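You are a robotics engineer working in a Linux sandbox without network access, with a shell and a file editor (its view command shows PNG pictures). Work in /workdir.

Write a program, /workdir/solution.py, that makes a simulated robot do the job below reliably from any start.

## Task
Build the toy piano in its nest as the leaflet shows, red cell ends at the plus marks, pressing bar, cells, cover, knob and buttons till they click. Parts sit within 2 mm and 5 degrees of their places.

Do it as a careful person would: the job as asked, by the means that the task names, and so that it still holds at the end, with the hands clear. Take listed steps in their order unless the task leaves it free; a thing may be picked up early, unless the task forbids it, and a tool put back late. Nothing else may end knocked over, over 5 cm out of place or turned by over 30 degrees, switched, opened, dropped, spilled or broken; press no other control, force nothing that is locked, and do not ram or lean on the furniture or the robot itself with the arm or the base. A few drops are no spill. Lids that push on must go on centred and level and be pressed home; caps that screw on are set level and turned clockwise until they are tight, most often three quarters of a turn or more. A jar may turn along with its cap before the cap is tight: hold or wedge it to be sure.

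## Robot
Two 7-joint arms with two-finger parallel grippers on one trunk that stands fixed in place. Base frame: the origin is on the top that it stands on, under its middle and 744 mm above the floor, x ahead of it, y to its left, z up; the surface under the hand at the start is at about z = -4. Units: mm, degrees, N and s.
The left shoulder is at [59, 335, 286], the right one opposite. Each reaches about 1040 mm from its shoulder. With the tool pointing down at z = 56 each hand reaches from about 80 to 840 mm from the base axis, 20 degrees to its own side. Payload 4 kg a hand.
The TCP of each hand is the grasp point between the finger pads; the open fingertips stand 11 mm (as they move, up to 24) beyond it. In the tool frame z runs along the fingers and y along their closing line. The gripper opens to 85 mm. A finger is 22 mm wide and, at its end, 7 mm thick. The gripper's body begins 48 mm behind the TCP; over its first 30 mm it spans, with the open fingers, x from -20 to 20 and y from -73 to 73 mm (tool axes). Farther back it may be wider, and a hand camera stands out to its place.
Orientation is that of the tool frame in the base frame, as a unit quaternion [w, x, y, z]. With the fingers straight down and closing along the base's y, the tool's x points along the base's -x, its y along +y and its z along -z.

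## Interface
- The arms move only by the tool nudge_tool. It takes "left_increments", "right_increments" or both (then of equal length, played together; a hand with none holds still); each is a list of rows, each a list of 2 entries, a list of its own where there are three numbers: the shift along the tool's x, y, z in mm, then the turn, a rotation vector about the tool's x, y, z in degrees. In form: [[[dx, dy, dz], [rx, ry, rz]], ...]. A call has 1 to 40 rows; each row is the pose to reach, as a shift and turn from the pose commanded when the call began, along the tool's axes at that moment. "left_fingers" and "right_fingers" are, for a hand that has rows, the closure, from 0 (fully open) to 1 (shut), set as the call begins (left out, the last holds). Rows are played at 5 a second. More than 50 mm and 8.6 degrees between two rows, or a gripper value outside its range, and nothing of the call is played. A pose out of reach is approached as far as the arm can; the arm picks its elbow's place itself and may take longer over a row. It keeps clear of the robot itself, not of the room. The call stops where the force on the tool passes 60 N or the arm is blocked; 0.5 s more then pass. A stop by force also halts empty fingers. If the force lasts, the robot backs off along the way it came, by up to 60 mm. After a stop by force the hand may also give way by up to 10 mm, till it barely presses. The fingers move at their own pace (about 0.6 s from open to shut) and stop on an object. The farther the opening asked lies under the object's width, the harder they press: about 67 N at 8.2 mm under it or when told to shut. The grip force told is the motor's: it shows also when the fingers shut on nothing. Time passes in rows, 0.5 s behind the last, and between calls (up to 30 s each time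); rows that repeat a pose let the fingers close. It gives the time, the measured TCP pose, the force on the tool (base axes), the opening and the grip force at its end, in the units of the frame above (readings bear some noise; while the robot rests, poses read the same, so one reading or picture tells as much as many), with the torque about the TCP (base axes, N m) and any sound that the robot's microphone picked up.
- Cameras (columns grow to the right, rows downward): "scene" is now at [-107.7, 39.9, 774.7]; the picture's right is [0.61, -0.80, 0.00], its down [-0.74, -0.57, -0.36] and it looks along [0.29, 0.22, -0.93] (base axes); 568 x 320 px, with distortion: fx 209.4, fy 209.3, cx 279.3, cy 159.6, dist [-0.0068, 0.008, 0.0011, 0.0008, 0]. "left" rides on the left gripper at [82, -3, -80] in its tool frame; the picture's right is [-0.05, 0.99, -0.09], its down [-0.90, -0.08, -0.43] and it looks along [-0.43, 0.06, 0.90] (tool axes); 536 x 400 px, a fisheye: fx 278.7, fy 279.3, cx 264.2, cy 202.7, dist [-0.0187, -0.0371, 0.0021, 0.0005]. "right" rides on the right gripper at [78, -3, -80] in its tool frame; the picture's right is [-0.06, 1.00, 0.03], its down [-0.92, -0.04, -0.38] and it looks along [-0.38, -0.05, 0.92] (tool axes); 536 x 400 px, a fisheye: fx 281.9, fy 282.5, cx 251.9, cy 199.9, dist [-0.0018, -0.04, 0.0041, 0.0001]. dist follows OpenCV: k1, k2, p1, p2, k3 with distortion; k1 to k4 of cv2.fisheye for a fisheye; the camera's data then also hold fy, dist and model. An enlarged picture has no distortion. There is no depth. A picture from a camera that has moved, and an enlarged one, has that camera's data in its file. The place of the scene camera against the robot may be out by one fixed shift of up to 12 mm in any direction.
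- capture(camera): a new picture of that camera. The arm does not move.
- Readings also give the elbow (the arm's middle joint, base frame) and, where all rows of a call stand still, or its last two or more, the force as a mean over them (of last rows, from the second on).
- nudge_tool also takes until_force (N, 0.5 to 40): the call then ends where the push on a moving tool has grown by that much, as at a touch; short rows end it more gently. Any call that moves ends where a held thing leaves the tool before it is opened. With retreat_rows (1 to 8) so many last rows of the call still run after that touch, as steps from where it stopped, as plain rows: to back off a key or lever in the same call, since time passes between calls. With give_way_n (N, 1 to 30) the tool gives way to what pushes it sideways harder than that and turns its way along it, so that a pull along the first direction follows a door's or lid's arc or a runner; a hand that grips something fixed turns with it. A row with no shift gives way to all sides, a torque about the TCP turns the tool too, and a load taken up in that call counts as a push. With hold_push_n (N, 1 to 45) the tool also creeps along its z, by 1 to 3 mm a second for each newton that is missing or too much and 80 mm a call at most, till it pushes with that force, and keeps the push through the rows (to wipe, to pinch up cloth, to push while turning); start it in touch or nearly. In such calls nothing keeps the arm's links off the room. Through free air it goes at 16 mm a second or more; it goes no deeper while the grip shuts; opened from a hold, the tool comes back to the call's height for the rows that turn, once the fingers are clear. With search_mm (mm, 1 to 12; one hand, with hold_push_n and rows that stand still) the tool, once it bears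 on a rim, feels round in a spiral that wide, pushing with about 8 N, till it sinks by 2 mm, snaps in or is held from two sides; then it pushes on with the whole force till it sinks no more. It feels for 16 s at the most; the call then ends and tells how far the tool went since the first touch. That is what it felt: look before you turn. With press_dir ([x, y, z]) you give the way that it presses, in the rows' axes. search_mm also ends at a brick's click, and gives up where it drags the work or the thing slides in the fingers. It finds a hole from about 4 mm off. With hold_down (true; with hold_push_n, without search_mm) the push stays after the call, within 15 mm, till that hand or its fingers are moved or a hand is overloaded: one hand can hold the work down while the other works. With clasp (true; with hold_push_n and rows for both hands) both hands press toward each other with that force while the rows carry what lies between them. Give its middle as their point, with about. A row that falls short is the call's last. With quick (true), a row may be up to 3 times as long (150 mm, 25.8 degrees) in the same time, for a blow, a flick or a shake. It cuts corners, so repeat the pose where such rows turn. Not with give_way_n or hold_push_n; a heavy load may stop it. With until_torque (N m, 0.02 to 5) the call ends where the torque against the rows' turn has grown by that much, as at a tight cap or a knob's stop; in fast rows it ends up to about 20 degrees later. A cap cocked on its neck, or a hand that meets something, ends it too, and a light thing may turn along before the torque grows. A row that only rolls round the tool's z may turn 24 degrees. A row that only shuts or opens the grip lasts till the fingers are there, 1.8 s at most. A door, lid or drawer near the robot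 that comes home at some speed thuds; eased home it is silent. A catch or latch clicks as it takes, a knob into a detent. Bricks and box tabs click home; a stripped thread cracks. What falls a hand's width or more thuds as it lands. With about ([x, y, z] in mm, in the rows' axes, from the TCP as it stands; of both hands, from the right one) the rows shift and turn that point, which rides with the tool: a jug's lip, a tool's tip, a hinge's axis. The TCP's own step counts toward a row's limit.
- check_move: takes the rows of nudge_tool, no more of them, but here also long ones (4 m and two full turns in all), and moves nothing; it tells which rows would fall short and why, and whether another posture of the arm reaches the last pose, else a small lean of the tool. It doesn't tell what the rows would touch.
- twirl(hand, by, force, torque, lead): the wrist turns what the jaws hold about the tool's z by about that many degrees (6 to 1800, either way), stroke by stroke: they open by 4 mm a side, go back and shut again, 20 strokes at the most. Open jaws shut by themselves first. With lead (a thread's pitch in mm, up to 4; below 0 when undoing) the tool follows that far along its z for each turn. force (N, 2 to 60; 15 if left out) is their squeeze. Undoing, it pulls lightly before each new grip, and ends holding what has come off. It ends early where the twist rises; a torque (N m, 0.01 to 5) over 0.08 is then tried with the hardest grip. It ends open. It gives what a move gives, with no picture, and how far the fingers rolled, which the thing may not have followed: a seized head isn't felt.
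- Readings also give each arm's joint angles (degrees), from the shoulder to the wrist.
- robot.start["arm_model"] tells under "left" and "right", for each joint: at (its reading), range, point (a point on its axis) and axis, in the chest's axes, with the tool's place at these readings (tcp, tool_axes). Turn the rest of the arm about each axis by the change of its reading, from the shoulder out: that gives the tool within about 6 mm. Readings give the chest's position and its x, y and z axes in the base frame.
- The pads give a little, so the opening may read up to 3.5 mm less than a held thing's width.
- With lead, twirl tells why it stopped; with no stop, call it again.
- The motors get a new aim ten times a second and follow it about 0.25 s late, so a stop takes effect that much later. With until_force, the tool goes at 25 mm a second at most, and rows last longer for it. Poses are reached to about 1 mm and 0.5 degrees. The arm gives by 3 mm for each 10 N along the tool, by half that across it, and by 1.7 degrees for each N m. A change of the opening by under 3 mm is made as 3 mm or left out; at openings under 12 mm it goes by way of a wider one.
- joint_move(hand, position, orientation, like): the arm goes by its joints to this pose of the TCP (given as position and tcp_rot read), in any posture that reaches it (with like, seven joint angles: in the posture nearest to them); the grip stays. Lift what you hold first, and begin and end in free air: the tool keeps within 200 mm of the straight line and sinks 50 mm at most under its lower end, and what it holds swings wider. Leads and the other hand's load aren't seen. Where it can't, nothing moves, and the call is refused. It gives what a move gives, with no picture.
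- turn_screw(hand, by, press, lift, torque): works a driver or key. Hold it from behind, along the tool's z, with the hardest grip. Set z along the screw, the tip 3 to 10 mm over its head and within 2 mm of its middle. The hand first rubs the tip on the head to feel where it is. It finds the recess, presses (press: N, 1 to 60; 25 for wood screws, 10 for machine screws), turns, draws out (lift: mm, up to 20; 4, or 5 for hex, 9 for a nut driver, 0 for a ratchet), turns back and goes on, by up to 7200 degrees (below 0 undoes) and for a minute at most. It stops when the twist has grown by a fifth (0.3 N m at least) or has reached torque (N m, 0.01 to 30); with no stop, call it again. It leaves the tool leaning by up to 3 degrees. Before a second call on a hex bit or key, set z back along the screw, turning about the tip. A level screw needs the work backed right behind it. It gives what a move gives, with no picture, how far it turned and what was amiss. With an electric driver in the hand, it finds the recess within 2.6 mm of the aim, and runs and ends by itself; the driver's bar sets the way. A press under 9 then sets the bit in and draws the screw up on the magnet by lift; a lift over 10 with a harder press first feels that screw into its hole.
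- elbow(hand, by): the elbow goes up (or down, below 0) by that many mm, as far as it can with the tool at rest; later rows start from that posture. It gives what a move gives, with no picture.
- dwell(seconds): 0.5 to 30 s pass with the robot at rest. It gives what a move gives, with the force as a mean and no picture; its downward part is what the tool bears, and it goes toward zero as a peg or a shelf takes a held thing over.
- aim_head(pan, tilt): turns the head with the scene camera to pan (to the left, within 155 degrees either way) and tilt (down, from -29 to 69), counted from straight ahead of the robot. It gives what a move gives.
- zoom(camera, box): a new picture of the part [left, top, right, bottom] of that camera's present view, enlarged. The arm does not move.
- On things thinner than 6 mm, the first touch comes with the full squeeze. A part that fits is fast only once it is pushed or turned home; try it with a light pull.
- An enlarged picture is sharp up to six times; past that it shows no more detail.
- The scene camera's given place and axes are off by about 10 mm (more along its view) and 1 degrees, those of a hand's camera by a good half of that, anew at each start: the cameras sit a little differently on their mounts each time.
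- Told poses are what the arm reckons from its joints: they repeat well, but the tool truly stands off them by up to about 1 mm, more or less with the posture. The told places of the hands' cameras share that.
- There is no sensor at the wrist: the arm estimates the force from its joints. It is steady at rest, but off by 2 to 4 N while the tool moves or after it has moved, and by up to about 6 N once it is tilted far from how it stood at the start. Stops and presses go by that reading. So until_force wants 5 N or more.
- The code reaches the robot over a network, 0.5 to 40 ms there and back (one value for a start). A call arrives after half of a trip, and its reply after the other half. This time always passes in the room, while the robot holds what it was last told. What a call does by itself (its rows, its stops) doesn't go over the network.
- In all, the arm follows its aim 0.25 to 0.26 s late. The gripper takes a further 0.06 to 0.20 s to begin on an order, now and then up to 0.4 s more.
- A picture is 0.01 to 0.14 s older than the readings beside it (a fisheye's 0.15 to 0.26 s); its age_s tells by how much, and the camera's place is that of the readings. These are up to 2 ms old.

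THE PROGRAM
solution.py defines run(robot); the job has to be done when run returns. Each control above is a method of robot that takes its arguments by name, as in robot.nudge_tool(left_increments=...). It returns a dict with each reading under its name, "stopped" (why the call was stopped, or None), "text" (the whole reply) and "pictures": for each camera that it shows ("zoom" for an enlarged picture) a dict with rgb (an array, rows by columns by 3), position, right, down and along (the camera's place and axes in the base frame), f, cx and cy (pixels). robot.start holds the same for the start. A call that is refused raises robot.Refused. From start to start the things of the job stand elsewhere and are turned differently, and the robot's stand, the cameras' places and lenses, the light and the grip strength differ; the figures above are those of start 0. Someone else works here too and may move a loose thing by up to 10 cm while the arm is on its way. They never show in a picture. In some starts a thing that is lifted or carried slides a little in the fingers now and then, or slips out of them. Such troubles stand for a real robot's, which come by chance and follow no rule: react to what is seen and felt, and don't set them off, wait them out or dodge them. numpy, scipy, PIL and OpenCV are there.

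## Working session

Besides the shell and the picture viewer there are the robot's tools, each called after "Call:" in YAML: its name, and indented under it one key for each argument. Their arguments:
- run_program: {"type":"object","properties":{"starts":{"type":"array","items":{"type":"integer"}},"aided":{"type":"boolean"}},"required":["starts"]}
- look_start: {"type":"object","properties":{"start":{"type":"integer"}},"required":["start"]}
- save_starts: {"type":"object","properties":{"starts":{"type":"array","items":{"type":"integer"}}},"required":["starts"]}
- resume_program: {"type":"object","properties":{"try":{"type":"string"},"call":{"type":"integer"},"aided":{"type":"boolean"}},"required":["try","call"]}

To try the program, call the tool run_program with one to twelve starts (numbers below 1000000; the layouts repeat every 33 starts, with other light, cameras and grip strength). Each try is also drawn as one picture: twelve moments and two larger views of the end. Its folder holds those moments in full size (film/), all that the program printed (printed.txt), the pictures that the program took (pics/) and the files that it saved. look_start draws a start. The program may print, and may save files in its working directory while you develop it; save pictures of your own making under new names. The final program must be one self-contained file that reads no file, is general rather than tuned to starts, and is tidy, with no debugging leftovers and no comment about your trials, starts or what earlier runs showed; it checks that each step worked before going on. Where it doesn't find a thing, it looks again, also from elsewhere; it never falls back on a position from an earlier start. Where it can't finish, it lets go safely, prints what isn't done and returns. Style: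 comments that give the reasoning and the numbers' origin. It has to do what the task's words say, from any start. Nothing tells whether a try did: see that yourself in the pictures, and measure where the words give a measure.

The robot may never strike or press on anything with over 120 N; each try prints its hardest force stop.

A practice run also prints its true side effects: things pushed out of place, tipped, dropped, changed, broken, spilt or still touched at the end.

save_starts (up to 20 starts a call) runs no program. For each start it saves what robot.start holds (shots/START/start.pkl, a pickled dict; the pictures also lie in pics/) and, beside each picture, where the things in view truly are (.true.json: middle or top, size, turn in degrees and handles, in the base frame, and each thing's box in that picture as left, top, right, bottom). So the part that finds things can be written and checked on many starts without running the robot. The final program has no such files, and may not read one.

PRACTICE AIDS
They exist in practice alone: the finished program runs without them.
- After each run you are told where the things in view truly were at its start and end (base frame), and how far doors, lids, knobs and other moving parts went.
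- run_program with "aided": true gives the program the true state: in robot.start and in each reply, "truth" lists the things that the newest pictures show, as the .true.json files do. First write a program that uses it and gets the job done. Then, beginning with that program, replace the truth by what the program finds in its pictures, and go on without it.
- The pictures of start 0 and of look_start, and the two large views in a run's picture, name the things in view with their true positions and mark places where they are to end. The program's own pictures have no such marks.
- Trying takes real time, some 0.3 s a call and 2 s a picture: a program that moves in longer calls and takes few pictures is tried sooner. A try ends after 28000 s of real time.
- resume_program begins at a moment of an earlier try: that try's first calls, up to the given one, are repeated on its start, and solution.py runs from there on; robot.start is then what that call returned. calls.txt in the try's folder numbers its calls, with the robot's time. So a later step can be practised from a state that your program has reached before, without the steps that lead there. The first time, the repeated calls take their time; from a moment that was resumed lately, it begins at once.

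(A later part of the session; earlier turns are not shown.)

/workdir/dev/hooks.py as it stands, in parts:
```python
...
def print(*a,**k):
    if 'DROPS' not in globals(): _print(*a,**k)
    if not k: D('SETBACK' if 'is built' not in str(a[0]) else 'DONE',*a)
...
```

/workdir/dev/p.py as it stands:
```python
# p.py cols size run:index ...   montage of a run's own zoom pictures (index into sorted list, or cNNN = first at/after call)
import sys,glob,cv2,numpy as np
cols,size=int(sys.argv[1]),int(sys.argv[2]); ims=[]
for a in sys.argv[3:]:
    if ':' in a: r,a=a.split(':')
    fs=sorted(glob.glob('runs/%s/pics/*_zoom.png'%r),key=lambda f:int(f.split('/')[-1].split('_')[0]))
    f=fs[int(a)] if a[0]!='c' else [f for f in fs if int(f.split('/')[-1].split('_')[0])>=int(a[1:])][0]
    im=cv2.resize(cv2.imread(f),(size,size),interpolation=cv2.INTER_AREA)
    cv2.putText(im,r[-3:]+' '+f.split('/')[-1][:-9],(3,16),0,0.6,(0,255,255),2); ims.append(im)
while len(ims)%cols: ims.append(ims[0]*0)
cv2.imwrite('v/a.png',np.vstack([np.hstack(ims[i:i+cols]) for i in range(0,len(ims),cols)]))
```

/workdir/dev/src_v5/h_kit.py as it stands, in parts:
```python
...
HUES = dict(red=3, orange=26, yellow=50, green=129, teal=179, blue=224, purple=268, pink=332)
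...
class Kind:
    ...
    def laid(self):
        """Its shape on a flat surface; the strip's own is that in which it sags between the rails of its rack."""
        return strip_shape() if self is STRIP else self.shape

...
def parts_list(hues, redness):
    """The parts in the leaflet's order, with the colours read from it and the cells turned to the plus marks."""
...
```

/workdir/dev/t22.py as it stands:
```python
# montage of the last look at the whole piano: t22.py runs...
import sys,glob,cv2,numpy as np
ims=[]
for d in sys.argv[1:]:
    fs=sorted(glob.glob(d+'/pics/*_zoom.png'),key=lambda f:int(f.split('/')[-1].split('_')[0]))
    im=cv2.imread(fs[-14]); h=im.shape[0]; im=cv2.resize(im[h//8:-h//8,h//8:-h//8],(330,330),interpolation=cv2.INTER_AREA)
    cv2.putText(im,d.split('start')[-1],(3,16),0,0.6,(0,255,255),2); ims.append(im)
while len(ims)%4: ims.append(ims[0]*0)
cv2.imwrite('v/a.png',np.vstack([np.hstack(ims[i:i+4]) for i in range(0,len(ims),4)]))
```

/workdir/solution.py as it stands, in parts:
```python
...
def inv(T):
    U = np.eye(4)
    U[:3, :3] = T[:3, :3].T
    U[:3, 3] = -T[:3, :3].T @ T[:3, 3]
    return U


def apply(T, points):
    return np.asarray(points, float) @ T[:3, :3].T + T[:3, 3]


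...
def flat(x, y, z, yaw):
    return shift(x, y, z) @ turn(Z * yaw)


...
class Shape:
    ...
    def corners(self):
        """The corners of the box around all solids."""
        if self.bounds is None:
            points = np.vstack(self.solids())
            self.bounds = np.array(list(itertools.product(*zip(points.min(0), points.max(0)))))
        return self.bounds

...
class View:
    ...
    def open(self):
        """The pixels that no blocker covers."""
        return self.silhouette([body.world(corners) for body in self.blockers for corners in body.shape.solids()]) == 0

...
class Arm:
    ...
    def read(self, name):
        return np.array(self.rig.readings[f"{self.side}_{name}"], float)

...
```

Call:
run_program:
  starts: [319,320,321,322,323,324,325,326,327,328,329,330]

```text
start 319: the program ran to its end; ended at 1333 s after 738 calls; force stops 0; side effects: none; picture: runs/079_start319/film.png
truly, at the start (base frame, mm): contact board middle [445.0, -68.0, 6.0], turned 88.0 degrees; dome strip middle [497.0, -67.0, 8.0], turned -91.0 degrees; red piano key middle [596.0, 240.0, -1.0], turned 64.0 degrees; orange piano key middle [473.0, 254.0, 3.0], turned 177.0 degrees; yellow piano key middle [340.0, 163.0, 3.0], turned -77.0 degrees; green piano key middle [295.0, 261.0, 3.0], turned 84.0 degrees; teal piano key middle [307.0, 323.0, 3.0], turned 91.0 degrees; blue piano key middle [422.0, 363.0, 3.0], turned -44.0 degrees; purple piano key middle [106.0, 142.0, -1.0], turned 27.0 degrees; pink piano key middle [398.0, 450.0, -1.0], turned 123.0 degrees; large speaker middle [643.0, -499.0, -2.0], turned 45.0 degrees; key bar middle [549.0, -68.0, 9.0], turned 80.0 degrees; dry cell middle [401.0, -288.0, 5.0],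 turned -176.0 degrees; dry cell middle [362.0, -367.0, 5.0], turned -164.0 degrees; dry cell middle [304.0, -430.0, -1.0], turned -16.0 degrees; piano cover middle [177.0, -373.0, 15.0], turned -93.0 degrees
truly, at the end (base frame, mm): contact board middle [255.0, -61.0, 5.0], turned -91.0 degrees; dome strip middle [254.0, -62.0, 11.0], turned 89.0 degrees; red piano key middle [285.0, 36.0, 22.0], turned -91.0 degrees; orange piano key middle [284.0, 8.0, 22.0], turned -92.0 degrees; yellow piano key middle [284.0, -20.0, 22.0], turned -91.0 degrees; green piano key middle [283.0, -48.0, 22.0], turned -91.0 degrees; teal piano key middle [282.0, -76.0, 22.0], turned -91.0 degrees; blue piano key middle [282.0, -104.0, 22.0], turned -91.0 degrees; purple piano key middle [281.0, -132.0, 22.0], turned -91.0 degrees; pink piano key middle [280.0, -160.0, 22.0], turned -92.0 degrees; large speaker middle [368.0, 32.0, 9.0], turned -140.0 degrees; key bar middle [327.0, -63.0, 32.0], turned 89.0 degrees; dry cell middle [367.0, -136.0, 14.0], turned -91.0 degrees; dry cell middle [368.0, -82.0, 14.0], turned -91.0 degrees; dry cell middle [369.0, -28.0, 14.0], turned -90.0 degrees; piano cover middle [347.0, -64.0, 41.0], turned -91.0 degrees
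purple key: it does not lie as it was seen
purple key: it is not where it was thought to be
speaker: it slipped out of the fingers
The piano is built.

start 320: the program ran to its end; ended at 1336 s after 740 calls; force stops 0; side effects: none; picture: runs/079_start320/film.png
truly, at the start (base frame, mm): contact board middle [406.0, 284.0, 12.0], turned -94.0 degrees; dome strip middle [461.0, 289.0, 14.0], turned -86.0 degrees; red piano key middle [163.0, 602.0, 8.0], turned 82.0 degrees; orange piano key middle [128.0, 197.0, 4.0], turned -153.0 degrees; yellow piano key middle [308.0, 667.0, 8.0], turned -86.0 degrees; green piano key middle [323.0, 546.0, 8.0], turned -31.0 degrees; teal piano key middle [163.0, 491.0, 8.0], turned -96.0 degrees; blue piano key middle [143.0, 684.0, 8.0], turned -101.0 degrees; purple piano key middle [305.0, 617.0, 8.0], turned 96.0 degrees; pink piano key middle [436.0, 579.0, 4.0], turned 19.0 degrees; large speaker middle [535.0, 13.0, 4.0], turned 68.0 degrees; key bar middle [509.0, 274.0, 15.0], turned 100.0 degrees; dry cell middle [381.0, 127.0, 4.0], turned 178.0 degrees; dry cell middle [411.0, -60.0, 11.0], turned -135.0 degrees; dry cell middle [313.0, -70.0, 5.0], turned -122.0 degrees; piano cover middle [165.0, -74.0, 21.0], turned -77.0 degrees
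truly, at the end (base frame, mm): contact board middle [219.0, 273.0, 11.0], turned -86.0 degrees; dome strip middle [218.0, 273.0, 17.0], turned -86.0 degrees; red piano key middle [239.0, 373.0, 28.0], turned -86.0 degrees; orange piano key middle [242.0, 345.0, 28.0], turned -86.0 degrees; yellow piano key middle [244.0, 317.0, 28.0], turned -86.0 degrees; green piano key middle [246.0, 289.0, 28.0], turned -86.0 degrees; teal piano key middle [248.0, 261.0, 28.0], turned -86.0 degrees; blue piano key middle [249.0, 233.0, 28.0], turned -86.0 degrees; purple piano key middle [251.0, 204.0, 28.0], turned -86.0 degrees; pink piano key middle [253.0, 177.0, 28.0], turned -86.0 degrees; large speaker middle [324.0, 377.0, 15.0], turned 117.0 degrees; key bar middle [291.0, 278.0, 38.0], turned 94.0 degrees; dry cell middle [337.0, 208.0, 20.0], turned -86.0 degrees; dry cell middle [329.0, 317.0, 20.0], turned -86.0 degrees; dry cell middle [333.0, 263.0, 20.0], turned -86.0 degrees; piano cover middle [311.0, 279.0, 47.0], turned -86.0 degrees
pink key: it is not where it was thought to be
pink key: it is not where it was thought to be
The piano is built.

start 321: the program ran to its end; ended at 1226 s after 693 calls; force stops 0; side effects: none; picture: runs/079_start321/film.png
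truly, at the start (base frame, mm): contact board middle [391.0, -198.0, 13.0], turned 102.0 degrees; dome strip middle [443.0, -194.0, 14.0], turned -87.0 degrees; red piano key middle [388.0, 25.0, 10.0], turned -84.0 degrees; orange piano key middle [206.0, 148.0, 10.0], turned 127.0 degrees; yellow piano key middle [93.0, 124.0, 6.0], turned -160.0 degrees; green piano key middle [242.0, 67.0, 10.0], turned 112.0 degrees; teal piano key middle [544.0, 89.0, 6.0], turned 56.0 degrees; blue piano key middle [303.0, 223.0, 10.0], turned -106.0 degrees; purple piano key middle [210.0, 12.0, 10.0], turned -97.0 degrees; pink piano key middle [367.0, 148.0, 10.0], turned 67.0 degrees; large speaker middle [465.0, -384.0, 12.0], turned 60.0 degrees; key bar middle [497.0, -195.0, 17.0], turned 90.0 degrees; dry cell middle [354.0, -432.0, 16.0], turned -78.0 degrees; dry cell middle [373.0, -520.0, 16.0], turned -78.0 degrees; dry cell middle [344.0, -671.0, 6.0], turned -101.0 degrees; piano cover middle [94.0, -524.0, 23.0], turned 20.0 degrees
truly, at the end (base frame, mm): contact board middle [199.0, -206.0, 13.0], turned 93.0 degrees; dome strip middle [199.0, -206.0, 19.0], turned 92.0 degrees; red piano key middle [223.0, -105.0, 30.0], turned -88.0 degrees; orange piano key middle [224.0, -133.0, 30.0], turned -88.0 degrees; yellow piano key middle [226.0, -161.0, 30.0], turned -87.0 degrees; green piano key middle [227.0, -190.0, 30.0], turned -88.0 degrees; teal piano key middle [228.0, -219.0, 30.0], turned -88.0 degrees; blue piano key middle [229.0, -248.0, 30.0], turned -88.0 degrees; purple piano key middle [230.0, -276.0, 30.0], turned -88.0 degrees; pink piano key middle [232.0, -305.0, 30.0], turned -88.0 degrees; large speaker middle [309.0, -103.0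, 17.0], turned -12.0 degrees; key bar middle [272.0, -202.0, 41.0], turned 93.0 degrees; dry cell middle [318.0, -274.0, 22.0], turned -87.0 degrees; dry cell middle [315.0, -219.0, 22.0], turned -88.0 degrees; dry cell middle [313.0, -164.0, 22.0], turned -88.0 degrees; piano cover middle [293.0, -202.0, 50.0], turned -88.0 degrees
The piano is built.

start 322: the program ran to its end; ended at 1524 s after 797 calls; force stops 0; side effects: none; picture: runs/079_start322/film.png
truly, at the start (base frame, mm): contact board middle [386.0, 377.0, 8.0], turned -71.0 degrees; dome strip middle [437.0, 388.0, 9.0], turned -82.0 degrees; red piano key middle [15.0, 494.0, 0.0], turned 149.0 degrees; orange piano key middle [204.0, 652.0, 4.0], turned 78.0 degrees; yellow piano key middle [233.0, 781.0, 4.0], turned 109.0 degrees; green piano key middle [354.0, 767.0, 4.0], turned -161.0 degrees; teal piano key middle [360.0, 661.0, 4.0], turned -102.0 degrees; blue piano key middle [339.0, 605.0, 4.0], turned 76.0 degrees; purple piano key middle [483.0, 712.0, 0.0], turned -140.0 degrees; pink piano key middle [239.0, 722.0, 4.0], turned 72.0 degrees; large speaker middle [543.0, 112.0, -1.0], turned 82.0 degrees; key bar middle [491.0, 388.0, 11.0], turned 98.0 degrees; dry cell middle [375.0, 175.0, 10.0], turned -89.0 degrees; dry cell middle [415.0, 85.0, 6.0], turned 103.0 degrees; dry cell middle [367.0, -95.0, 0.0], turned -88.0 degrees; piano cover middle [235.0, 44.0, 16.0], turned -73.0 degrees
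truly, at the end (base frame, mm): contact board middle [202.0, 370.0, 7.0], turned -80.0 degrees; dome strip middle [202.0, 370.0, 12.0], turned -80.0 degrees; red piano key middle [214.0, 471.0, 24.0], turned -80.0 degrees; orange piano key middle [218.0, 444.0, 24.0], turned -80.0 degrees; yellow piano key middle [223.0, 416.0, 24.0], turned -80.0 degrees; green piano key middle [227.0, 388.0, 24.0], turned -80.0 degrees; teal piano key middle [232.0, 361.0, 24.0], turned -80.0 degrees; blue piano key middle [236.0, 333.0, 24.0], turned -80.0 degrees; purple piano key middle [240.0, 305.0, 23.0], turned -81.0 degrees; pink piano key middle [245.0, 278.0, 23.0], turned -81.0 degrees; large speaker middle [296.0, 482.0, 10.0], turned 134.0 degrees; key bar middle [273.0, 382.0, 34.0], turned 99.0 degrees; dry cell middle [308.0, 424.0, 15.0], turned -81.0 degrees; dry cell middle [317.0, 371.0, 15.0], turned -81.0 degrees; dry cell middle [325.0, 317.0, 15.0], turned -82.0 degrees; piano cover middle [293.0, 385.0, 43.0], turned -81.0 degrees
dome strip: the fingers met something beside it
dome strip: the fingers met something beside it
dome strip: the fingers met something beside it
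dome strip: it slipped out of the fingers
red key: the right hand has no free way
red key: the right hand has no free way
red key: it does not lie as it was seen
The piano is built.

start 323: the program ran to its end; ended at 1266 s after 702 calls; force stops 0; side effects: none; picture: runs/079_start323/film.png
truly, at the start (base frame, mm): contact board middle [476.0, 310.0, 4.0], turned 90.0 degrees; dome strip middle [527.0, 300.0, 6.0], turned -97.0 degrees; red piano key middle [614.0, 589.0, -2.0], turned 179.0 degrees; orange piano key middle [286.0, 704.0, 1.0], turned -121.0 degrees; yellow piano key middle [405.0, 700.0, 1.0], turned -75.0 degrees; green piano key middle [204.0, 616.0, 1.0], turned -91.0 degrees; teal piano key middle [318.0, 548.0, 1.0], turned -108.0 degrees; blue piano key middle [240.0, 674.0, 1.0], turned 70.0 degrees; purple piano key middle [289.0, 789.0, 1.0], turned -95.0 degrees; pink piano key middle [340.0, 631.0, 1.0], turned 105.0 degrees; large speaker middle [589.0, -97.0, -3.0], turned 15.0 degrees; key bar middle [564.0, 299.0, 8.0], turned 79.0 degrees; dry cell middle [355.0, 109.0, -2.0], turned 44.0 degrees; dry cell middle [344.0, 24.0, -2.0], turned 57.0 degrees; dry cell middle [408.0, -48.0, 4.0], turned 177.0 degrees; piano cover middle [175.0, 40.0, 14.0], turned -97.0 degrees
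truly, at the end (base frame, mm): contact board middle [286.0, 328.0, 4.0], turned 83.0 degrees; dome strip middle [286.0, 327.0, 10.0], turned 84.0 degrees; red piano key middle [325.0, 422.0, 21.0], turned -97.0 degrees; orange piano key middle [322.0, 394.0, 21.0], turned -97.0 degrees; yellow piano key middle [318.0, 366.0, 21.0], turned -97.0 degrees; green piano key middle [315.0, 339.0, 21.0], turned -97.0 degrees; teal piano key middle [312.0, 310.0, 21.0], turned -96.0 degrees; blue piano key middle [309.0, 283.0, 21.0], turned -97.0 degrees; purple piano key middle [306.0, 255.0, 21.0], turned -97.0 degrees; pink piano key middle [302.0, 227.0, 21.0], turned -97.0 degrees; large speaker middle [407.0, 410.0, 8.0], turned 54.0 degrees; key bar middle [357.0, 319.0, 31.0], turned 84.0 degrees; dry cell middle [390.0, 243.0, 13.0], turned -96.0 degrees; dry cell middle [396.0, 297.0, 13.0], turned -97.0 degrees; dry cell middle [402.0, 350.0, 13.0], turned -98.0 degrees; piano cover middle [377.0, 317.0, 40.0], turned -96.0 degrees
dome strip: it slipped out of the fingers
orange key: it does not lie as it was seen
The piano is built.

start 324: the program ran to its end; ended at 1352 s after 790 calls; force stops 0; side effects: none; picture: runs/079_start324/film.png
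truly, at the start (base frame, mm): contact board middle [469.0, 302.0, 8.0], turned 80.0 degrees; dome strip middle [523.0, 295.0, 9.0], turned -98.0 degrees; red piano key middle [326.0, 553.0, 4.0], turned -87.0 degrees; orange piano key middle [440.0, 650.0, 4.0], turned -125.0 degrees; yellow piano key middle [447.0, 591.0, 4.0], turned -111.0 degrees; green piano key middle [199.0, 420.0, 0.0], turned 150.0 degrees; teal piano key middle [193.0, 572.0, 0.0], turned -16.0 degrees; blue piano key middle [457.0, 829.0, 0.0], turned 84.0 degrees; purple piano key middle [594.0, 679.0, 0.0], turned -24.0 degrees; pink piano key middle [463.0, 520.0, 4.0], turned -93.0 degrees; large speaker middle [606.0, 17.0, -1.0], turned -108.0 degrees; key bar middle [564.0, 293.0, 11.0], turned 80.0 degrees; dry cell middle [357.0, 122.0, 0.0], turned 39.0 degrees; dry cell middle [364.0, -27.0, 6.0], turned -61.0 degrees; dry cell middle [398.0, -147.0, 4.0], turned 61.0 degrees; piano cover middle [196.0, 20.0, 15.0], turned 113.0 degrees
truly, at the end (base frame, mm): contact board middle [300.0, 332.0, 6.0], turned 82.0 degrees; dome strip middle [300.0, 333.0, 12.0], turned -98.0 degrees; red piano key middle [339.0, 420.0, 22.0], turned -99.0 degrees; orange piano key middle [334.0, 394.0, 22.0], turned -99.0 degrees; yellow piano key middle [331.0, 368.0, 22.0], turned -99.0 degrees; green piano key middle [327.0, 342.0, 22.0], turned -98.0 degrees; teal piano key middle [323.0, 316.0, 22.0], turned -99.0 degrees; blue piano key middle [320.0, 290.0, 22.0], turned -99.0 degrees; purple piano key middle [316.0, 263.0, 22.0], turned -99.0 degrees; pink piano key middle [312.0, 237.0, 22.0], turned -99.0 degrees; large speaker middle [417.0, 407.0, 10.0], turned 5.0 degrees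; key bar middle [367.0, 323.0, 32.0], turned -98.0 degrees; dry cell middle [402.0, 300.0, 14.0], turned -98.0 degrees; dry cell middle [410.0, 351.0, 15.0], turned -97.0 degrees; piano cover middle [385.0, 320.0, 40.0], turned -98.0 degrees; volume knob middle [380.0, 231.0, 47.0], turned 35.0 degrees
green key: it has come to lie off its seat
purple knob: it jams above its seat
The piano is built.

start 325: the program ran to its end; ended at 1091 s after 650 calls; force stops 0; side effects: none; picture: runs/079_start325/film.png
truly, at the start (base frame, mm): contact board middle [446.0, -112.0, 11.0], turned -80.0 degrees; dome strip middle [492.0, -102.0, 12.0], turned -74.0 degrees; red piano key middle [246.0, 327.0, 4.0], turned 92.0 degrees; orange piano key middle [242.0, 91.0, 8.0], turned 102.0 degrees; yellow piano key middle [367.0, 144.0, 8.0], turned -93.0 degrees; green piano key middle [346.0, 234.0, 8.0], turned -51.0 degrees; teal piano key middle [373.0, 71.0, 8.0], turned 106.0 degrees; blue piano key middle [237.0, 44.0, 8.0], turned 105.0 degrees; purple piano key middle [210.0, 142.0, 8.0], turned 84.0 degrees; pink piano key middle [511.0, 189.0, 4.0], turned -100.0 degrees; large speaker middle [605.0, -439.0, 9.0], turned -104.0 degrees; key bar middle [527.0, -88.0, 14.0], turned 105.0 degrees; dry cell middle [487.0, -356.0, 10.0], turned -21.0 degrees; dry cell middle [482.0, -470.0, 14.0], turned -76.0 degrees; dry cell middle [418.0, -603.0, 4.0], turned 50.0 degrees; piano cover middle [284.0, -491.0, 21.0], turned -156.0 degrees
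truly, at the end (base frame, mm): contact board middle [265.0, -177.0, 11.0], turned 104.0 degrees; dome strip middle [265.0, -177.0, 17.0], turned -76.0 degrees; red piano key middle [267.0, -73.0, 28.0], turned -75.0 degrees; orange piano key middle [274.0, -100.0, 28.0], turned -76.0 degrees; yellow piano key middle [282.0, -128.0, 28.0], turned -75.0 degrees; green piano key middle [289.0, -156.0, 28.0], turned -75.0 degrees; teal piano key middle [296.0, -184.0, 28.0], turned -76.0 degrees; blue piano key middle [303.0, -211.0, 28.0], turned -76.0 degrees; purple piano key middle [310.0, -239.0, 28.0], turned -76.0 degrees; pink piano key middle [317.0, -267.0, 28.0], turned -76.0 degrees; large speaker middle [350.0, -54.0, 14.0], turned -104.0 degrees; key bar middle [336.0, -159.0, 38.0], turned -76.0 degrees; dry cell middle [381.0, -166.0, 19.0], turned -76.0 degrees; dry cell middle [368.0, -113.0, 20.0], turned -76.0 degrees; dry cell middle [395.0, -220.0, 20.0], turned -76.0 degrees; piano cover middle [356.0, -154.0, 48.0], turned -76.0 degrees
The piano is built.

start 326: the program ran to its end; ended at 1318 s after 729 calls; force stops 0; side effects: none; picture: runs/079_start326/film.png
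truly, at the start (base frame, mm): contact board middle [347.0, 436.0, 10.0], turned 97.0 degrees; dome strip middle [398.0, 450.0, 11.0], turned -79.0 degrees; red piano key middle [123.0, 646.0, 7.0], turned -63.0 degrees; orange piano key middle [-62.0, 610.0, 3.0], turned -158.0 degrees; yellow piano key middle [411.0, 766.0, 3.0], turned -33.0 degrees; green piano key middle [-27.0, 490.0, 3.0], turned 68.0 degrees; teal piano key middle [274.0, 701.0, 7.0], turned -105.0 degrees; blue piano key middle [116.0, 742.0, 7.0], turned 174.0 degrees; purple piano key middle [278.0, 772.0, 7.0], turned -87.0 degrees; pink piano key middle [243.0, 836.0, 7.0], turned 61.0 degrees; large speaker middle [600.0, 30.0, 2.0], turned 68.0 degrees; key bar middle [446.0, 449.0, 13.0], turned 111.0 degrees; dry cell middle [402.0, 209.0, 8.0], turned 149.0 degrees; dry cell middle [271.0, 78.0, 3.0], turned -58.0 degrees; dry cell middle [365.0, -63.0, 3.0], turned -144.0 degrees; piano cover middle [182.0, 88.0, 18.0], turned -75.0 degrees
truly, at the end (base frame, mm): contact board middle [164.0, 404.0, 9.0], turned 101.0 degrees; dome strip middle [164.0, 404.0, 14.0], turned -79.0 degrees; red piano key middle [171.0, 499.0, 25.0], turned -78.0 degrees; orange piano key middle [176.0, 473.0, 25.0], turned -78.0 degrees; yellow piano key middle [181.0, 447.0, 25.0], turned -78.0 degrees; green piano key middle [186.0, 422.0, 25.0], turned -78.0 degrees; teal piano key middle [191.0, 396.0, 25.0], turned -78.0 degrees; blue piano key middle [197.0, 371.0, 25.0], turned -78.0 degrees; purple piano key middle [202.0, 345.0, 25.0], turned -79.0 degrees; pink piano key middle [207.0, 320.0, 25.0], turned -79.0 degrees; large speaker middle [248.0, 512.0, 12.0], turned -55.0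 degrees; key bar middle [230.0, 417.0, 34.0], turned 101.0 degrees; dry cell middle [261.0, 457.0, 17.0], turned -79.0 degrees; dry cell middle [270.0, 408.0, 17.0], turned -79.0 degrees; piano cover middle [248.0, 421.0, 42.0], turned -79.0 degrees; volume knob middle [272.0, 336.0, 49.0], turned -171.0 degrees
The piano is built.

start 327: the program ran to its end; ended at 1166 s after 680 calls; force stops 0; side effects: none; picture: runs/079_start327/film.png
truly, at the start (base frame, mm): contact board middle [470.0, 140.0, 11.0], turned 76.0 degrees; dome strip middle [519.0, 137.0, 12.0], turned -97.0 degrees; red piano key middle [341.0, 510.0, 7.0], turned 21.0 degrees; orange piano key middle [370.0, 349.0, 7.0], turned 98.0 degrees; yellow piano key middle [506.0, 360.0, 7.0], turned 101.0 degrees; green piano key middle [457.0, 431.0, 7.0], turned 149.0 degrees; teal piano key middle [544.0, 671.0, 3.0], turned -64.0 degrees; blue piano key middle [734.0, 372.0, 3.0], turned -114.0 degrees; purple piano key middle [372.0, 434.0, 7.0], turned -83.0 degrees; pink piano key middle [202.0, 350.0, 3.0], turned -179.0 degrees; large speaker middle [583.0, -174.0, 3.0], turned -117.0 degrees; key bar middle [575.0, 121.0, 14.0], turned 87.0 degrees; dry cell middle [436.0, -26.0, 3.0], turned 60.0 degrees; dry cell middle [389.0, -176.0, 13.0], turned 99.0 degrees; dry cell middle [358.0, -297.0, 3.0], turned 102.0 degrees; piano cover middle [196.0, -132.0, 19.0], turned -76.0 degrees
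truly, at the end (base frame, mm): contact board middle [290.0, 171.0, 10.0], turned 82.0 degrees; dome strip middle [290.0, 171.0, 15.0], turned -98.0 degrees; red piano key middle [328.0, 260.0, 26.0], turned -98.0 degrees; orange piano key middle [325.0, 234.0, 26.0], turned -97.0 degrees; yellow piano key middle [322.0, 207.0, 26.0], turned -98.0 degrees; green piano key middle [318.0, 181.0, 26.0], turned -98.0 degrees; teal piano key middle [315.0, 155.0, 26.0], turned -98.0 degrees; blue piano key middle [312.0, 128.0, 26.0], turned -98.0 degrees; purple piano key middle [308.0, 102.0, 26.0], turned -97.0 degrees; pink piano key middle [304.0, 76.0, 26.0], turned -98.0 degrees; large speaker middle [407.0, 248.0, 13.0], turned 174.0 degrees; key bar middle [358.0, 162.0, 35.0], turned 82.0 degrees; dry cell middle [401.0, 191.0, 18.0], turned -97.0 degrees; dry cell middle [394.0, 140.0, 18.0], turned -97.0 degrees; piano cover middle [377.0, 160.0, 44.0], turned -97.0 degrees; volume knob middle [373.0, 70.0, 51.0], turned 138.0 degrees
The piano is built.

start 328: the program ran to its end; ended at 1242 s after 714 calls; force stops 0; side effects: none; picture: runs/079_start328/film.png
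truly, at the start (base frame, mm): contact board middle [464.0, 333.0, 13.0], turned 88.0 degrees; dome strip middle [508.0, 329.0, 14.0], turned -94.0 degrees; red piano key middle [54.0, 505.0, 6.0], turned 10.0 degrees; orange piano key middle [344.0, 619.0, 10.0], turned -83.0 degrees; yellow piano key middle [364.0, 828.0, 6.0], turned 74.0 degrees; green piano key middle [620.0, 703.0, 6.0], turned -34.0 degrees; teal piano key middle [314.0, 688.0, 10.0], turned 85.0 degrees; blue piano key middle [489.0, 730.0, 10.0], turned -168.0 degrees; purple piano key middle [632.0, 575.0, 6.0], turned 95.0 degrees; pink piano key middle [414.0, 574.0, 10.0], turned 82.0 degrees; large speaker middle [642.0, -96.0, 5.0], turned 98.0 degrees; key bar middle [569.0, 310.0, 11.0], turned 82.0 degrees; dry cell middle [378.0, 110.0, 11.0], turned -15.0 degrees; dry cell middle [382.0, 22.0, 15.0], turned -94.0 degrees; dry cell middle [351.0, -139.0, 6.0], turned 96.0 degrees; piano cover middle [223.0, 59.0, 22.0], turned 71.0 degrees
truly, at the end (base frame, mm): contact board middle [269.0, 346.0, 12.0], turned 86.0 degrees; dome strip middle [269.0, 347.0, 18.0], turned -94.0 degrees; red piano key middle [302.0, 439.0, 29.0], turned -94.0 degrees; orange piano key middle [300.0, 412.0, 29.0], turned -94.0 degrees; yellow piano key middle [298.0, 385.0, 29.0], turned -94.0 degrees; green piano key middle [296.0, 358.0, 29.0], turned -95.0 degrees; teal piano key middle [294.0, 332.0, 29.0], turned -95.0 degrees; blue piano key middle [292.0, 304.0, 29.0], turned -95.0 degrees; purple piano key middle [290.0, 277.0, 29.0], turned -94.0 degrees; pink piano key middle [288.0, 250.0, 29.0], turned -94.0 degrees; large speaker middle [383.0, 432.0, 16.0], turned 34.0 degrees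; key bar middle [338.0, 342.0, 38.0], turned 86.0 degrees; dry cell middle [380.0, 373.0, 20.0], turned -95.0 degrees; dry cell middle [376.0, 321.0, 20.0], turned -95.0 degrees; piano cover middle [357.0, 340.0, 47.0], turned -94.0 degrees; volume knob middle [358.0, 248.0, 54.0], turned -8.0 degrees
The piano is built.

start 329: the program ran to its end; ended at 1171 s after 674 calls; force stops 0; side effects: none; picture: runs/079_start329/film.png
truly, at the start (base frame, mm): contact board middle [440.0, 413.0, 11.0], turned 86.0 degrees; dome strip middle [488.0, 414.0, 12.0], turned -92.0 degrees; red piano key middle [455.0, 736.0, 8.0], turned 102.0 degrees; orange piano key middle [296.0, 673.0, 8.0], turned -117.0 degrees; yellow piano key middle [111.0, 676.0, 4.0], turned -21.0 degrees; green piano key middle [621.0, 687.0, 4.0], turned -66.0 degrees; teal piano key middle [302.0, 761.0, 8.0], turned -125.0 degrees; blue piano key middle [443.0, 653.0, 8.0], turned 87.0 degrees; purple piano key middle [445.0, 926.0, 4.0], turned -79.0 degrees; pink piano key middle [360.0, 806.0, 8.0], turned 70.0 degrees; large speaker middle [537.0, 98.0, 3.0], turned -31.0 degrees; key bar middle [542.0, 401.0, 14.0], turned 90.0 degrees; dry cell middle [389.0, 159.0, 10.0], turned -92.0 degrees; dry cell middle [355.0, 81.0, 14.0], turned -92.0 degrees; dry cell middle [352.0, -54.0, 10.0], turned 108.0 degrees; piano cover middle [142.0, 136.0, 21.0], turned -88.0 degrees
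truly, at the end (base frame, mm): contact board middle [243.0, 421.0, 11.0], turned -92.0 degrees; dome strip middle [244.0, 421.0, 17.0], turned 88.0 degrees; red piano key middle [275.0, 520.0, 28.0], turned -92.0 degrees; orange piano key middle [274.0, 491.0, 28.0], turned -92.0 degrees; yellow piano key middle [274.0, 462.0, 28.0], turned -91.0 degrees; green piano key middle [272.0, 434.0, 28.0], turned -92.0 degrees; teal piano key middle [272.0, 405.0, 28.0], turned -92.0 degrees; blue piano key middle [271.0, 377.0, 28.0], turned -91.0 degrees; purple piano key middle [270.0, 348.0, 28.0], turned -92.0 degrees; pink piano key middle [269.0, 319.0, 28.0], turned -91.0 degrees; large speaker middle [360.0, 516.0, 14.0], turned 17.0 degrees; key bar middle [318.0, 418.0, 38.0], turned 88.0 degrees; dry cell middle [361.0, 454.0, 19.0], turned -92.0 degrees; dry cell middle [359.0, 399.0, 19.0], turned -91.0 degrees; piano cover middle [338.0, 418.0, 47.0], turned -92.0 degrees; volume knob middle [344.0, 321.0, 55.0], turned 8.0 degrees
The piano is built.

start 330: the program ran to its end; ended at 1446 s after 773 calls; force stops 0; side effects: none; picture: runs/079_start330/film.png
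truly, at the start (base frame, mm): contact board middle [411.0, 283.0, 10.0], turned -85.0 degrees; dome strip middle [462.0, 286.0, 11.0], turned -83.0 degrees; red piano key middle [267.0, 573.0, 7.0], turned 45.0 degrees; orange piano key middle [419.0, 451.0, 3.0], turned -76.0 degrees; yellow piano key middle [467.0, 601.0, 3.0], turned -117.0 degrees; green piano key middle [315.0, 653.0, 7.0], turned 74.0 degrees; teal piano key middle [305.0, 613.0, 7.0], turned 66.0 degrees; blue piano key middle [135.0, 551.0, 7.0], turned -141.0 degrees; purple piano key middle [199.0, 712.0, 7.0], turned 73.0 degrees; pink piano key middle [164.0, 669.0, 7.0], turned 80.0 degrees; large speaker middle [388.0, -220.0, 2.0], turned 126.0 degrees; key bar middle [504.0, 278.0, 13.0], turned 99.0 degrees; dry cell middle [415.0, 114.0, 9.0], turned -84.0 degrees; dry cell middle [384.0, -27.0, 13.0], turned -82.0 degrees; dry cell middle [453.0, -148.0, 9.0], turned -25.0 degrees; piano cover middle [168.0, -31.0, 20.0], turned -73.0 degrees
truly, at the end (base frame, mm): contact board middle [220.0, 258.0, 10.0], turned 96.0 degrees; dome strip middle [220.0, 259.0, 16.0], turned -84.0 degrees; red piano key middle [236.0, 362.0, 27.0], turned -84.0 degrees; orange piano key middle [239.0, 333.0, 27.0], turned -84.0 degrees; yellow piano key middle [243.0, 305.0, 27.0], turned -84.0 degrees; green piano key middle [246.0, 276.0, 27.0], turned -84.0 degrees; teal piano key middle [249.0, 248.0, 27.0], turned -84.0 degrees; blue piano key middle [253.0, 219.0, 27.0], turned -84.0 degrees; purple piano key middle [256.0, 191.0, 27.0], turned -84.0 degrees; pink piano key middle [259.0, 162.0, 27.0], turned -84.0 degrees; large speaker middle [321.0, 370.0, 14.0], turned 119.0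 degrees; key bar middle [293.0, 267.0, 38.0], turned -83.0 degrees; dry cell middle [343.0, 198.0, 19.0], turned -84.0 degrees; dry cell middle [336.0, 253.0, 19.0], turned -83.0 degrees; dry cell middle [330.0, 308.0, 19.0], turned -83.0 degrees; piano cover middle [313.0, 269.0, 47.0], turned -83.0 degrees
red key: it has come to lie off its seat
blue key: it slipped out of the fingers
The piano is built.
```

```bash
cd /workdir && python dev/t22.py runs/079_*; ls runs/079_start330; head -c 300 runs/079_start330/printed.txt
```

```text
calls.txt
film
film.png
pics
printed.txt
solution.py
red key: it has come to lie off its seat
blue key: it slipped out of the fingers
The piano is built.
```

View /workdir/v/a.png

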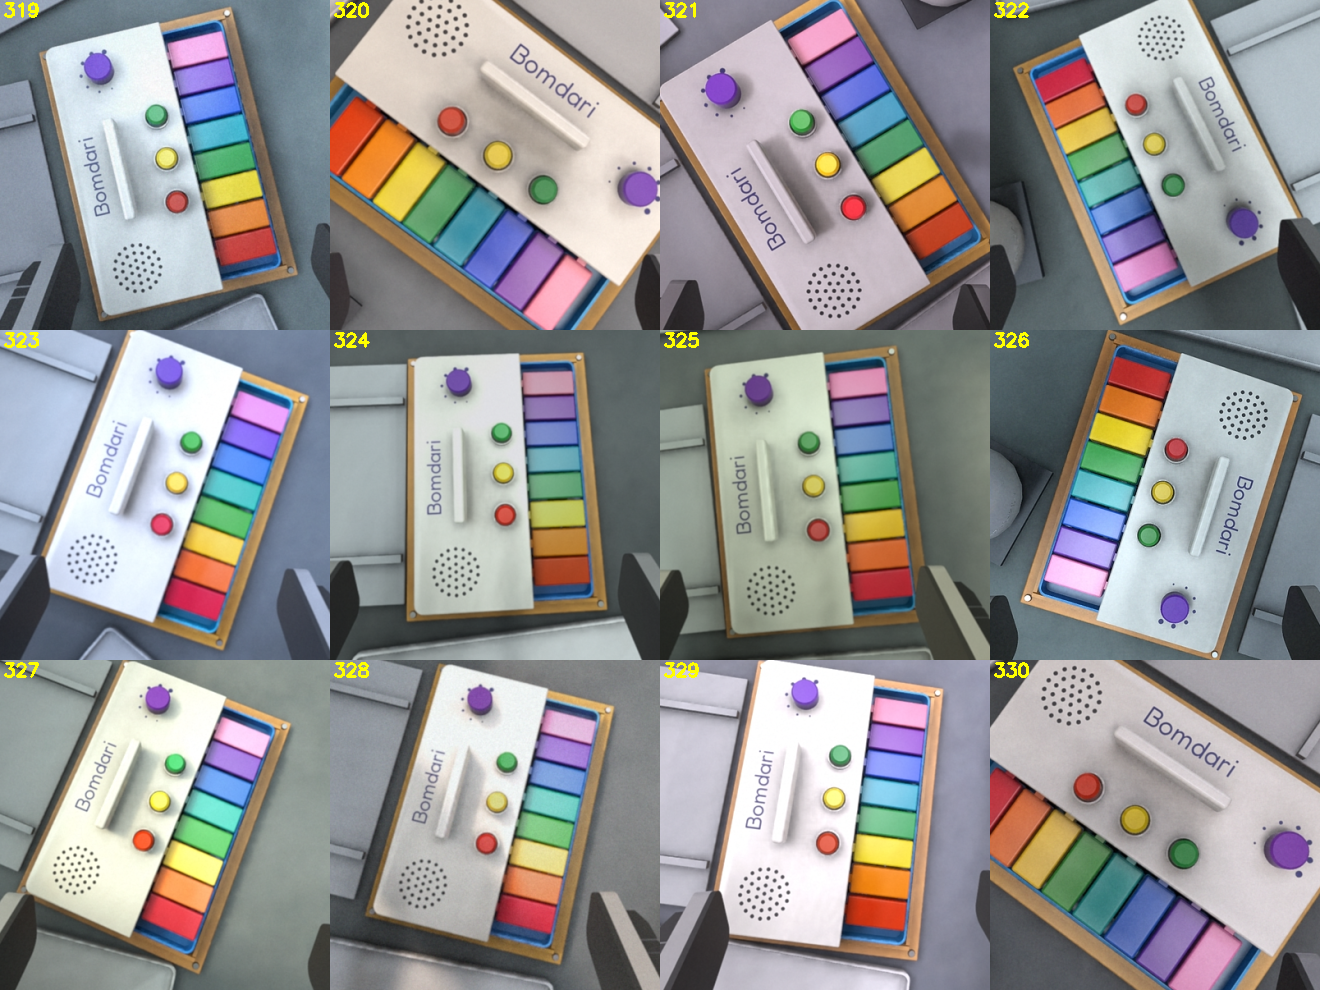

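View /workdir/runs/079_start322/film.png

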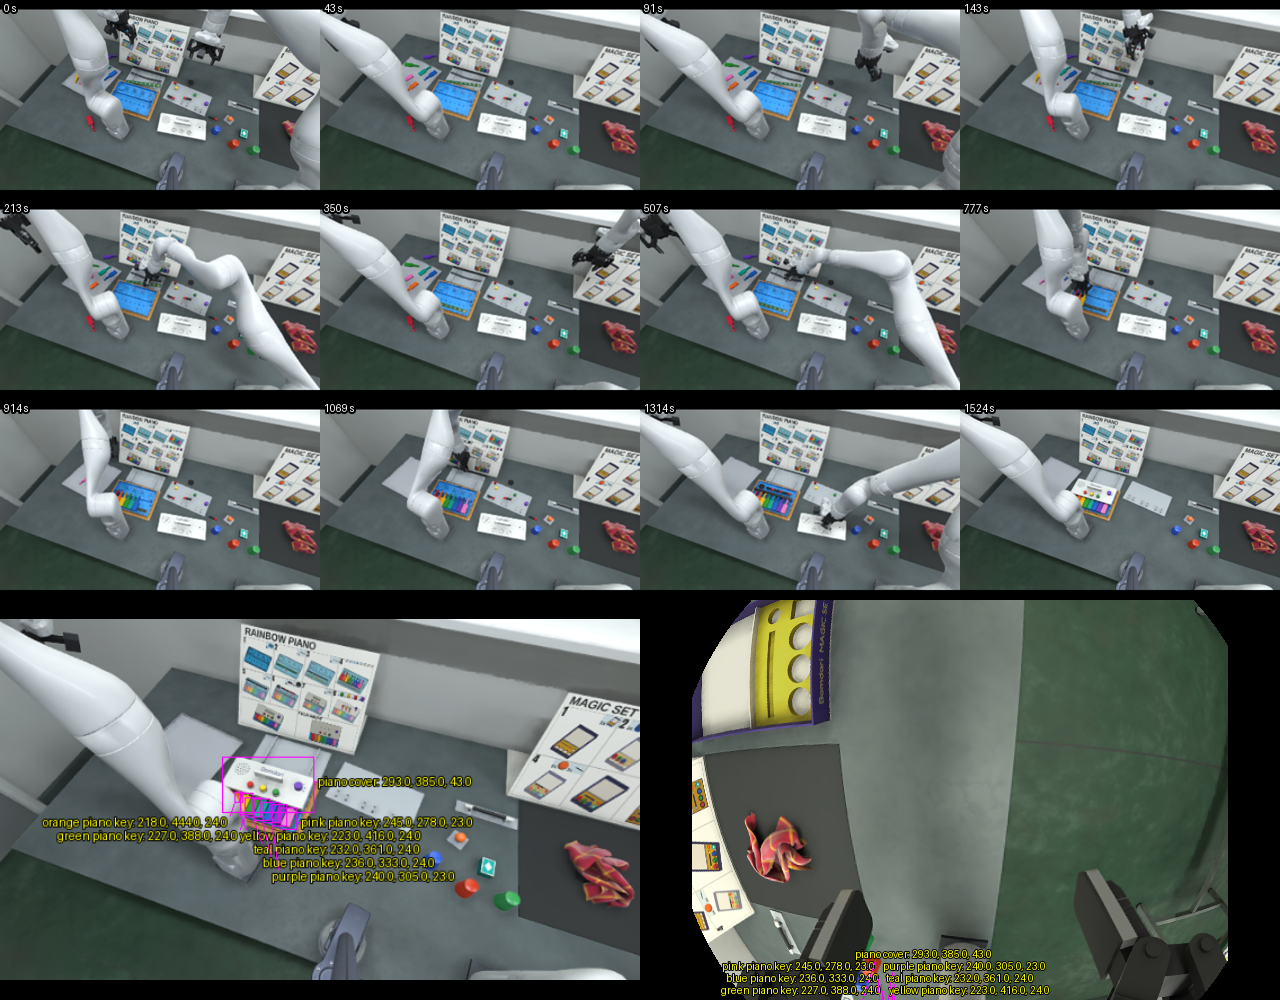

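```bash
cd /workdir && cat > dev/meas.py <<'E'
import numpy as np
from scipy.optimize import least_squares
# board strip 8 keys speaker bar cover | cells
D={319:"255 -61 5 254 -62 11 285 36 22 284 8 22 284 -20 22 283 -48 22 282 -76 22 282 -104 22 281 -132 22 280 -160 22 368 32 9 327 -63 32 347 -64 41 369 -28 14 368 -82 14 367 -136 14",
320:"219 273 11 218 273 17 239 373 28 242 345 28 244 317 28 246 289 28 248 261 28 249 233 28 251 204 28 253 177 28 324 377 15 291 278 38 311 279 47 329 317 20 333 263 20 337 208 20",
321:"199 -206 13 199 -206 19 223 -105 30 224 -133 30 226 -161 30 227 -190 30 228 -219 30 229 -248 30 230 -276 30 232 -305 30 309 -103 17 272 -202 41 293 -202 50 313 -164 22 315 -219 22 318 -274 22",
322:"202 370 7 202 370 12 214 471 24 218 444 24 223 416 24 227 388 24 232 361 24 236 333 24 240 305 23 245 278 23 296 482 10 273 382 34 293 385 43 308 424 15 317 371 15 325 317 15",
323:"286 328 4 286 327 10 325 422 21 322 394 21 318 366 21 315 339 21 312 310 21 309 283 21 306 255 21 302 227 21 407 410 8 357 319 31 377 317 40 402 350 13 396 297 13 390 243 13",
324:"300 332 6 300 333 12 339 420 22 334 394 22 331 368 22 327 342 22 323 316 22 320 290 22 316 263 22 312 237 22 417 407 10 367 323 32 385 320 40 410 351 15 402 300 14",
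325:"265 -177 11 265 -177 17 267 -73 28 274 -100 28 282 -128 28 289 -156 28 296 -184 28 303 -211 28 310 -239 28 317 -267 28 350 -54 14 336 -159 38 356 -154 48 368 -113 20 381 -166 19 395 -220 20",
326:"164 404 9 164 404 14 171 499 25 176 473 25 181 447 25 186 422 25 191 396 25 197 371 25 202 345 25 207 320 25 248 512 12 230 417 34 248 421 42 261 457 17 270 408 17",
327:"290 171 10 290 171 15 328 260 26 325 234 26 322 207 26 318 181 26 315 155 26 312 128 26 308 102 26 304 76 26 407 248 13 358 162 35 377 160 44 401 191 18 394 140 18",
328:"269 346 12 269 347 18 302 439 29 300 412 29 298 385 29 296 358 29 294 332 29 292 304 29 290 277 29 288 250 29 383 432 16 338 342 38 357 340 47 380 373 20 376 321 20",
329:"243 421 11 244 421 17 275 520 28 274 491 28 274 462 28 272 434 28 272 405 28 271 377 28 270 348 28 269 319 28 360 516 14 318 418 38 338 418 47 361 454 19 359 399 19",
330:"220 258 10 220 259 16 236 362 27 239 333 27 243 305 27 246 276 27 249 248 27 253 219 27 256 191 27 259 162 27 321 370 14 293 267 38 313 269 47 330 308 19 336 253 19 343 198 19"}
exec(open('/workdir/solution.py').read())
import inspect
parts=parts_list(list(HUES.values()),np.ones(3))
mid=np.array([apply(p.seat,p.kind.laid.corners().mean(0)) for p in parts])
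N=mid[list(range(10))+[11,10,15,12,13,14]]
R=[]
for s,t in D.items():
    P=np.array(t.split(),float).reshape(-1,3)
    f=lambda v:(apply(inv(flat(*v[:4])),P)-v[4]*N[:len(P)])
    v=least_squares(lambda v:f(v).ravel(),[*P[11],-90,1],loss='soft_l1',f_scale=0.5).x
    R.append(np.vstack([f(v),np.full((16-len(P),3),np.nan)]))
R=np.array(R); m=np.nanmedian(R,0)
print('steady offset of the model middles',np.round(m,1).tolist())
for s,r in zip(D,R): print(s,'worst vs model %.1f'%np.nanmax(np.linalg.norm(r,axis=1)),'vs usual place %.1f'%np.nanmax(np.linalg.norm(r-m,axis=1)))
E
sed -n '/^def parts_list/,/^$/p' src/h_kit.py | head -8; python dev/meas.py; python dev/p.py 8 170 $(for s in 324 326 327 328 329; do echo 079_start$s:-60 -56 -53 -51 -50 -49 -48 -47; done)
```

```text
def parts_list(hues, redness):
    """The parts in the leaflet's order, with the colours read from it and the cells turned to the plus marks."""
    def coloured(kind, seats, seen, names):
        _, order = linear_sum_assignment(wrap(np.subtract.outer(seen, [HUES[name] for name in names])) ** 2)
        return [Part(f"{names[i]} {kind.name}", kind, seat, names[i], HUES[names[i]]) for i, seat in zip(order, seats)]

steady offset of the model middles [[0.1, 0.1, -0.2], [0.0, 0.1, 1.2], [0.0, -0.2, -0.1], [-0.0, -0.3, -0.1], [-0.0, 0.2, -0.1], [-0.1, -0.2, -0.1], [-0.1, 0.1, -0.1], [-0.2, 0.2, -0.1], [-0.1, 0.1, -0.1], [-0.0, -0.0, -0.1], [-0.2, 0.0, 0.4], [-0.1, 0.1, -0.2], [-0.1, 0.0, -1.1], [0.5, 0.0, 0.6], [0.3, -0.2, 0.2], [0.6, 0.2, 0.6]]
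319 worst vs model 1.6 vs usual place 1.1
320 worst vs model 1.4 vs usual place 0.9
321 worst vs model 1.3 vs usual place 1.2
322 worst vs model 1.0 vs usual place 1.0
323 worst vs model 1.3 vs usual place 0.7
324 worst vs model 1.6 vs usual place 0.7
325 worst vs model 1.5 vs usual place 0.8
326 worst vs model 1.7 vs usual place 0.9
327 worst vs model 1.1 vs usual place 0.7
328 worst vs model 1.3 vs usual place 1.0
329 worst vs model 1.7 vs usual place 1.1
330 worst vs model 1.5 vs usual place 0.9
```

View /workdir/v/a.png

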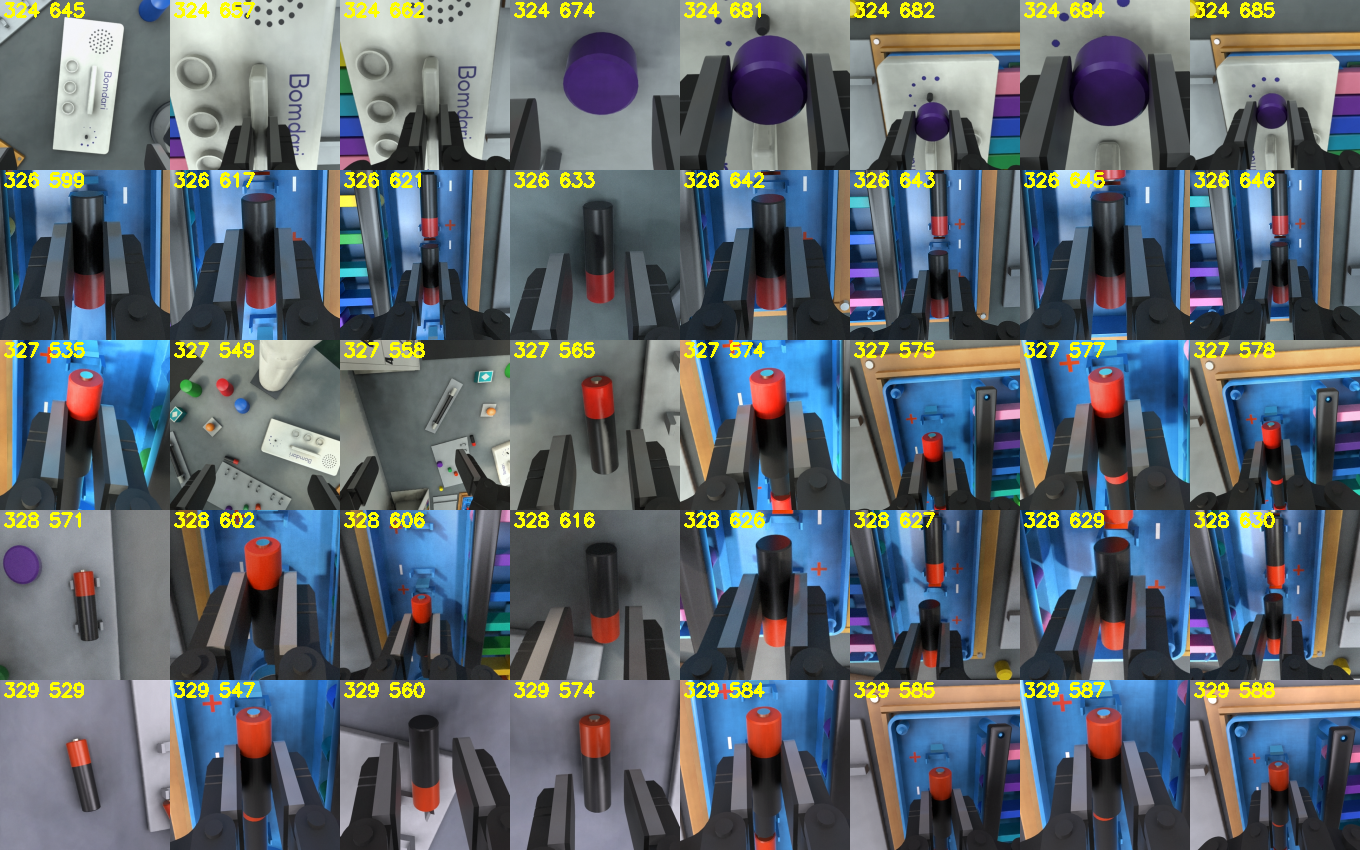

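```bash
cd /workdir && python dev/p.py 4 220 079_start324:-64 -63 -62 -61; cmp solution.py dev/final_v3.py && echo same; python - <<'E'
import ast,re,tokenize
s=open('/workdir/solution.py').read()
txt=[(t.start[0],t.string) for t in tokenize.generate_tokens(open('/workdir/solution.py').readline) if t.type==tokenize.COMMENT or (t.type==tokenize.STRING and t.string.startswith('"""'))]
for n,t in txt:
    if re.search(r'\b(runs?|starts?|tri(al|es|ed)|practice|debug|TODO|test\w*|simul\w*|layouts?)\b',t,re.I): print(n,t[:170].replace('\n',' '))
print(ast.get_docstring(ast.parse(s)))
print([l for l in s.splitlines() if l.startswith(('import','from'))])
E
```

```text
same
183 """Only the edges that run across x: they alone tell where a long part begins and ends."""
574 """The sharp edges, without those that run straight for 100 pixels (some 35 mm), as the rims of the flat trays do."""
731 """Moves the body until its edges lie on those of the views.      doubt: how far its x, y, z, three turns and scale may be off (0: not at all).     search: ranges of the 
774 """For each small move to be tried, how well the edge points would then meet the picture's edges."""
787 """From 0 to 1, how near each edge point comes to an edge that runs its way, for moves by (point, u or v, try)."""
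817 # Finding things roughly: their silhouettes are tried on a picture laid out flat.
1529 # the way that the held faces run
1781 """A poor fit may have caught on the wrong edges; a wider search from the start replaces it if that is clearly better."""
1888 # One dark gap can take all of the first places, so the best match that runs another way (by 8 degrees) counts as well.
1970 """Two slabs just beyond the fingertips, to stand for whatever they have run into."""
Builds the toy piano in its nest, in the leaflet's order.

Every thing of the kit has a wire model that is fitted to the edges in the hand cameras' pictures.
The base is measured first, which also tells how the cameras truly sit; the leaflet then gives the
order of the colours, and the base's marks give the way round of the cells. Each part is looked at,
taken in a grasp that also suits its seat, measured again in the fingers together with the piano,
lowered by feel, and checked by its click or by a last look. A step that fails raises a Setback:
the hands let go safely, and the part is sought anew, however it has come to lie.

Units are mm, degrees, N and s.
['import copy', 'import itertools', 'from contextlib import suppress', 'from dataclasses import dataclass, field, replace', 'from functools import cache, cached_property, lru_cache, partial', 'import cv2', 'import numpy as np', 'from scipy.ndimage import binary_erosion', 'from scipy.optimize import least_squares, linear_sum_assignment', 'from scipy.spatial.transform import Rotation']
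```

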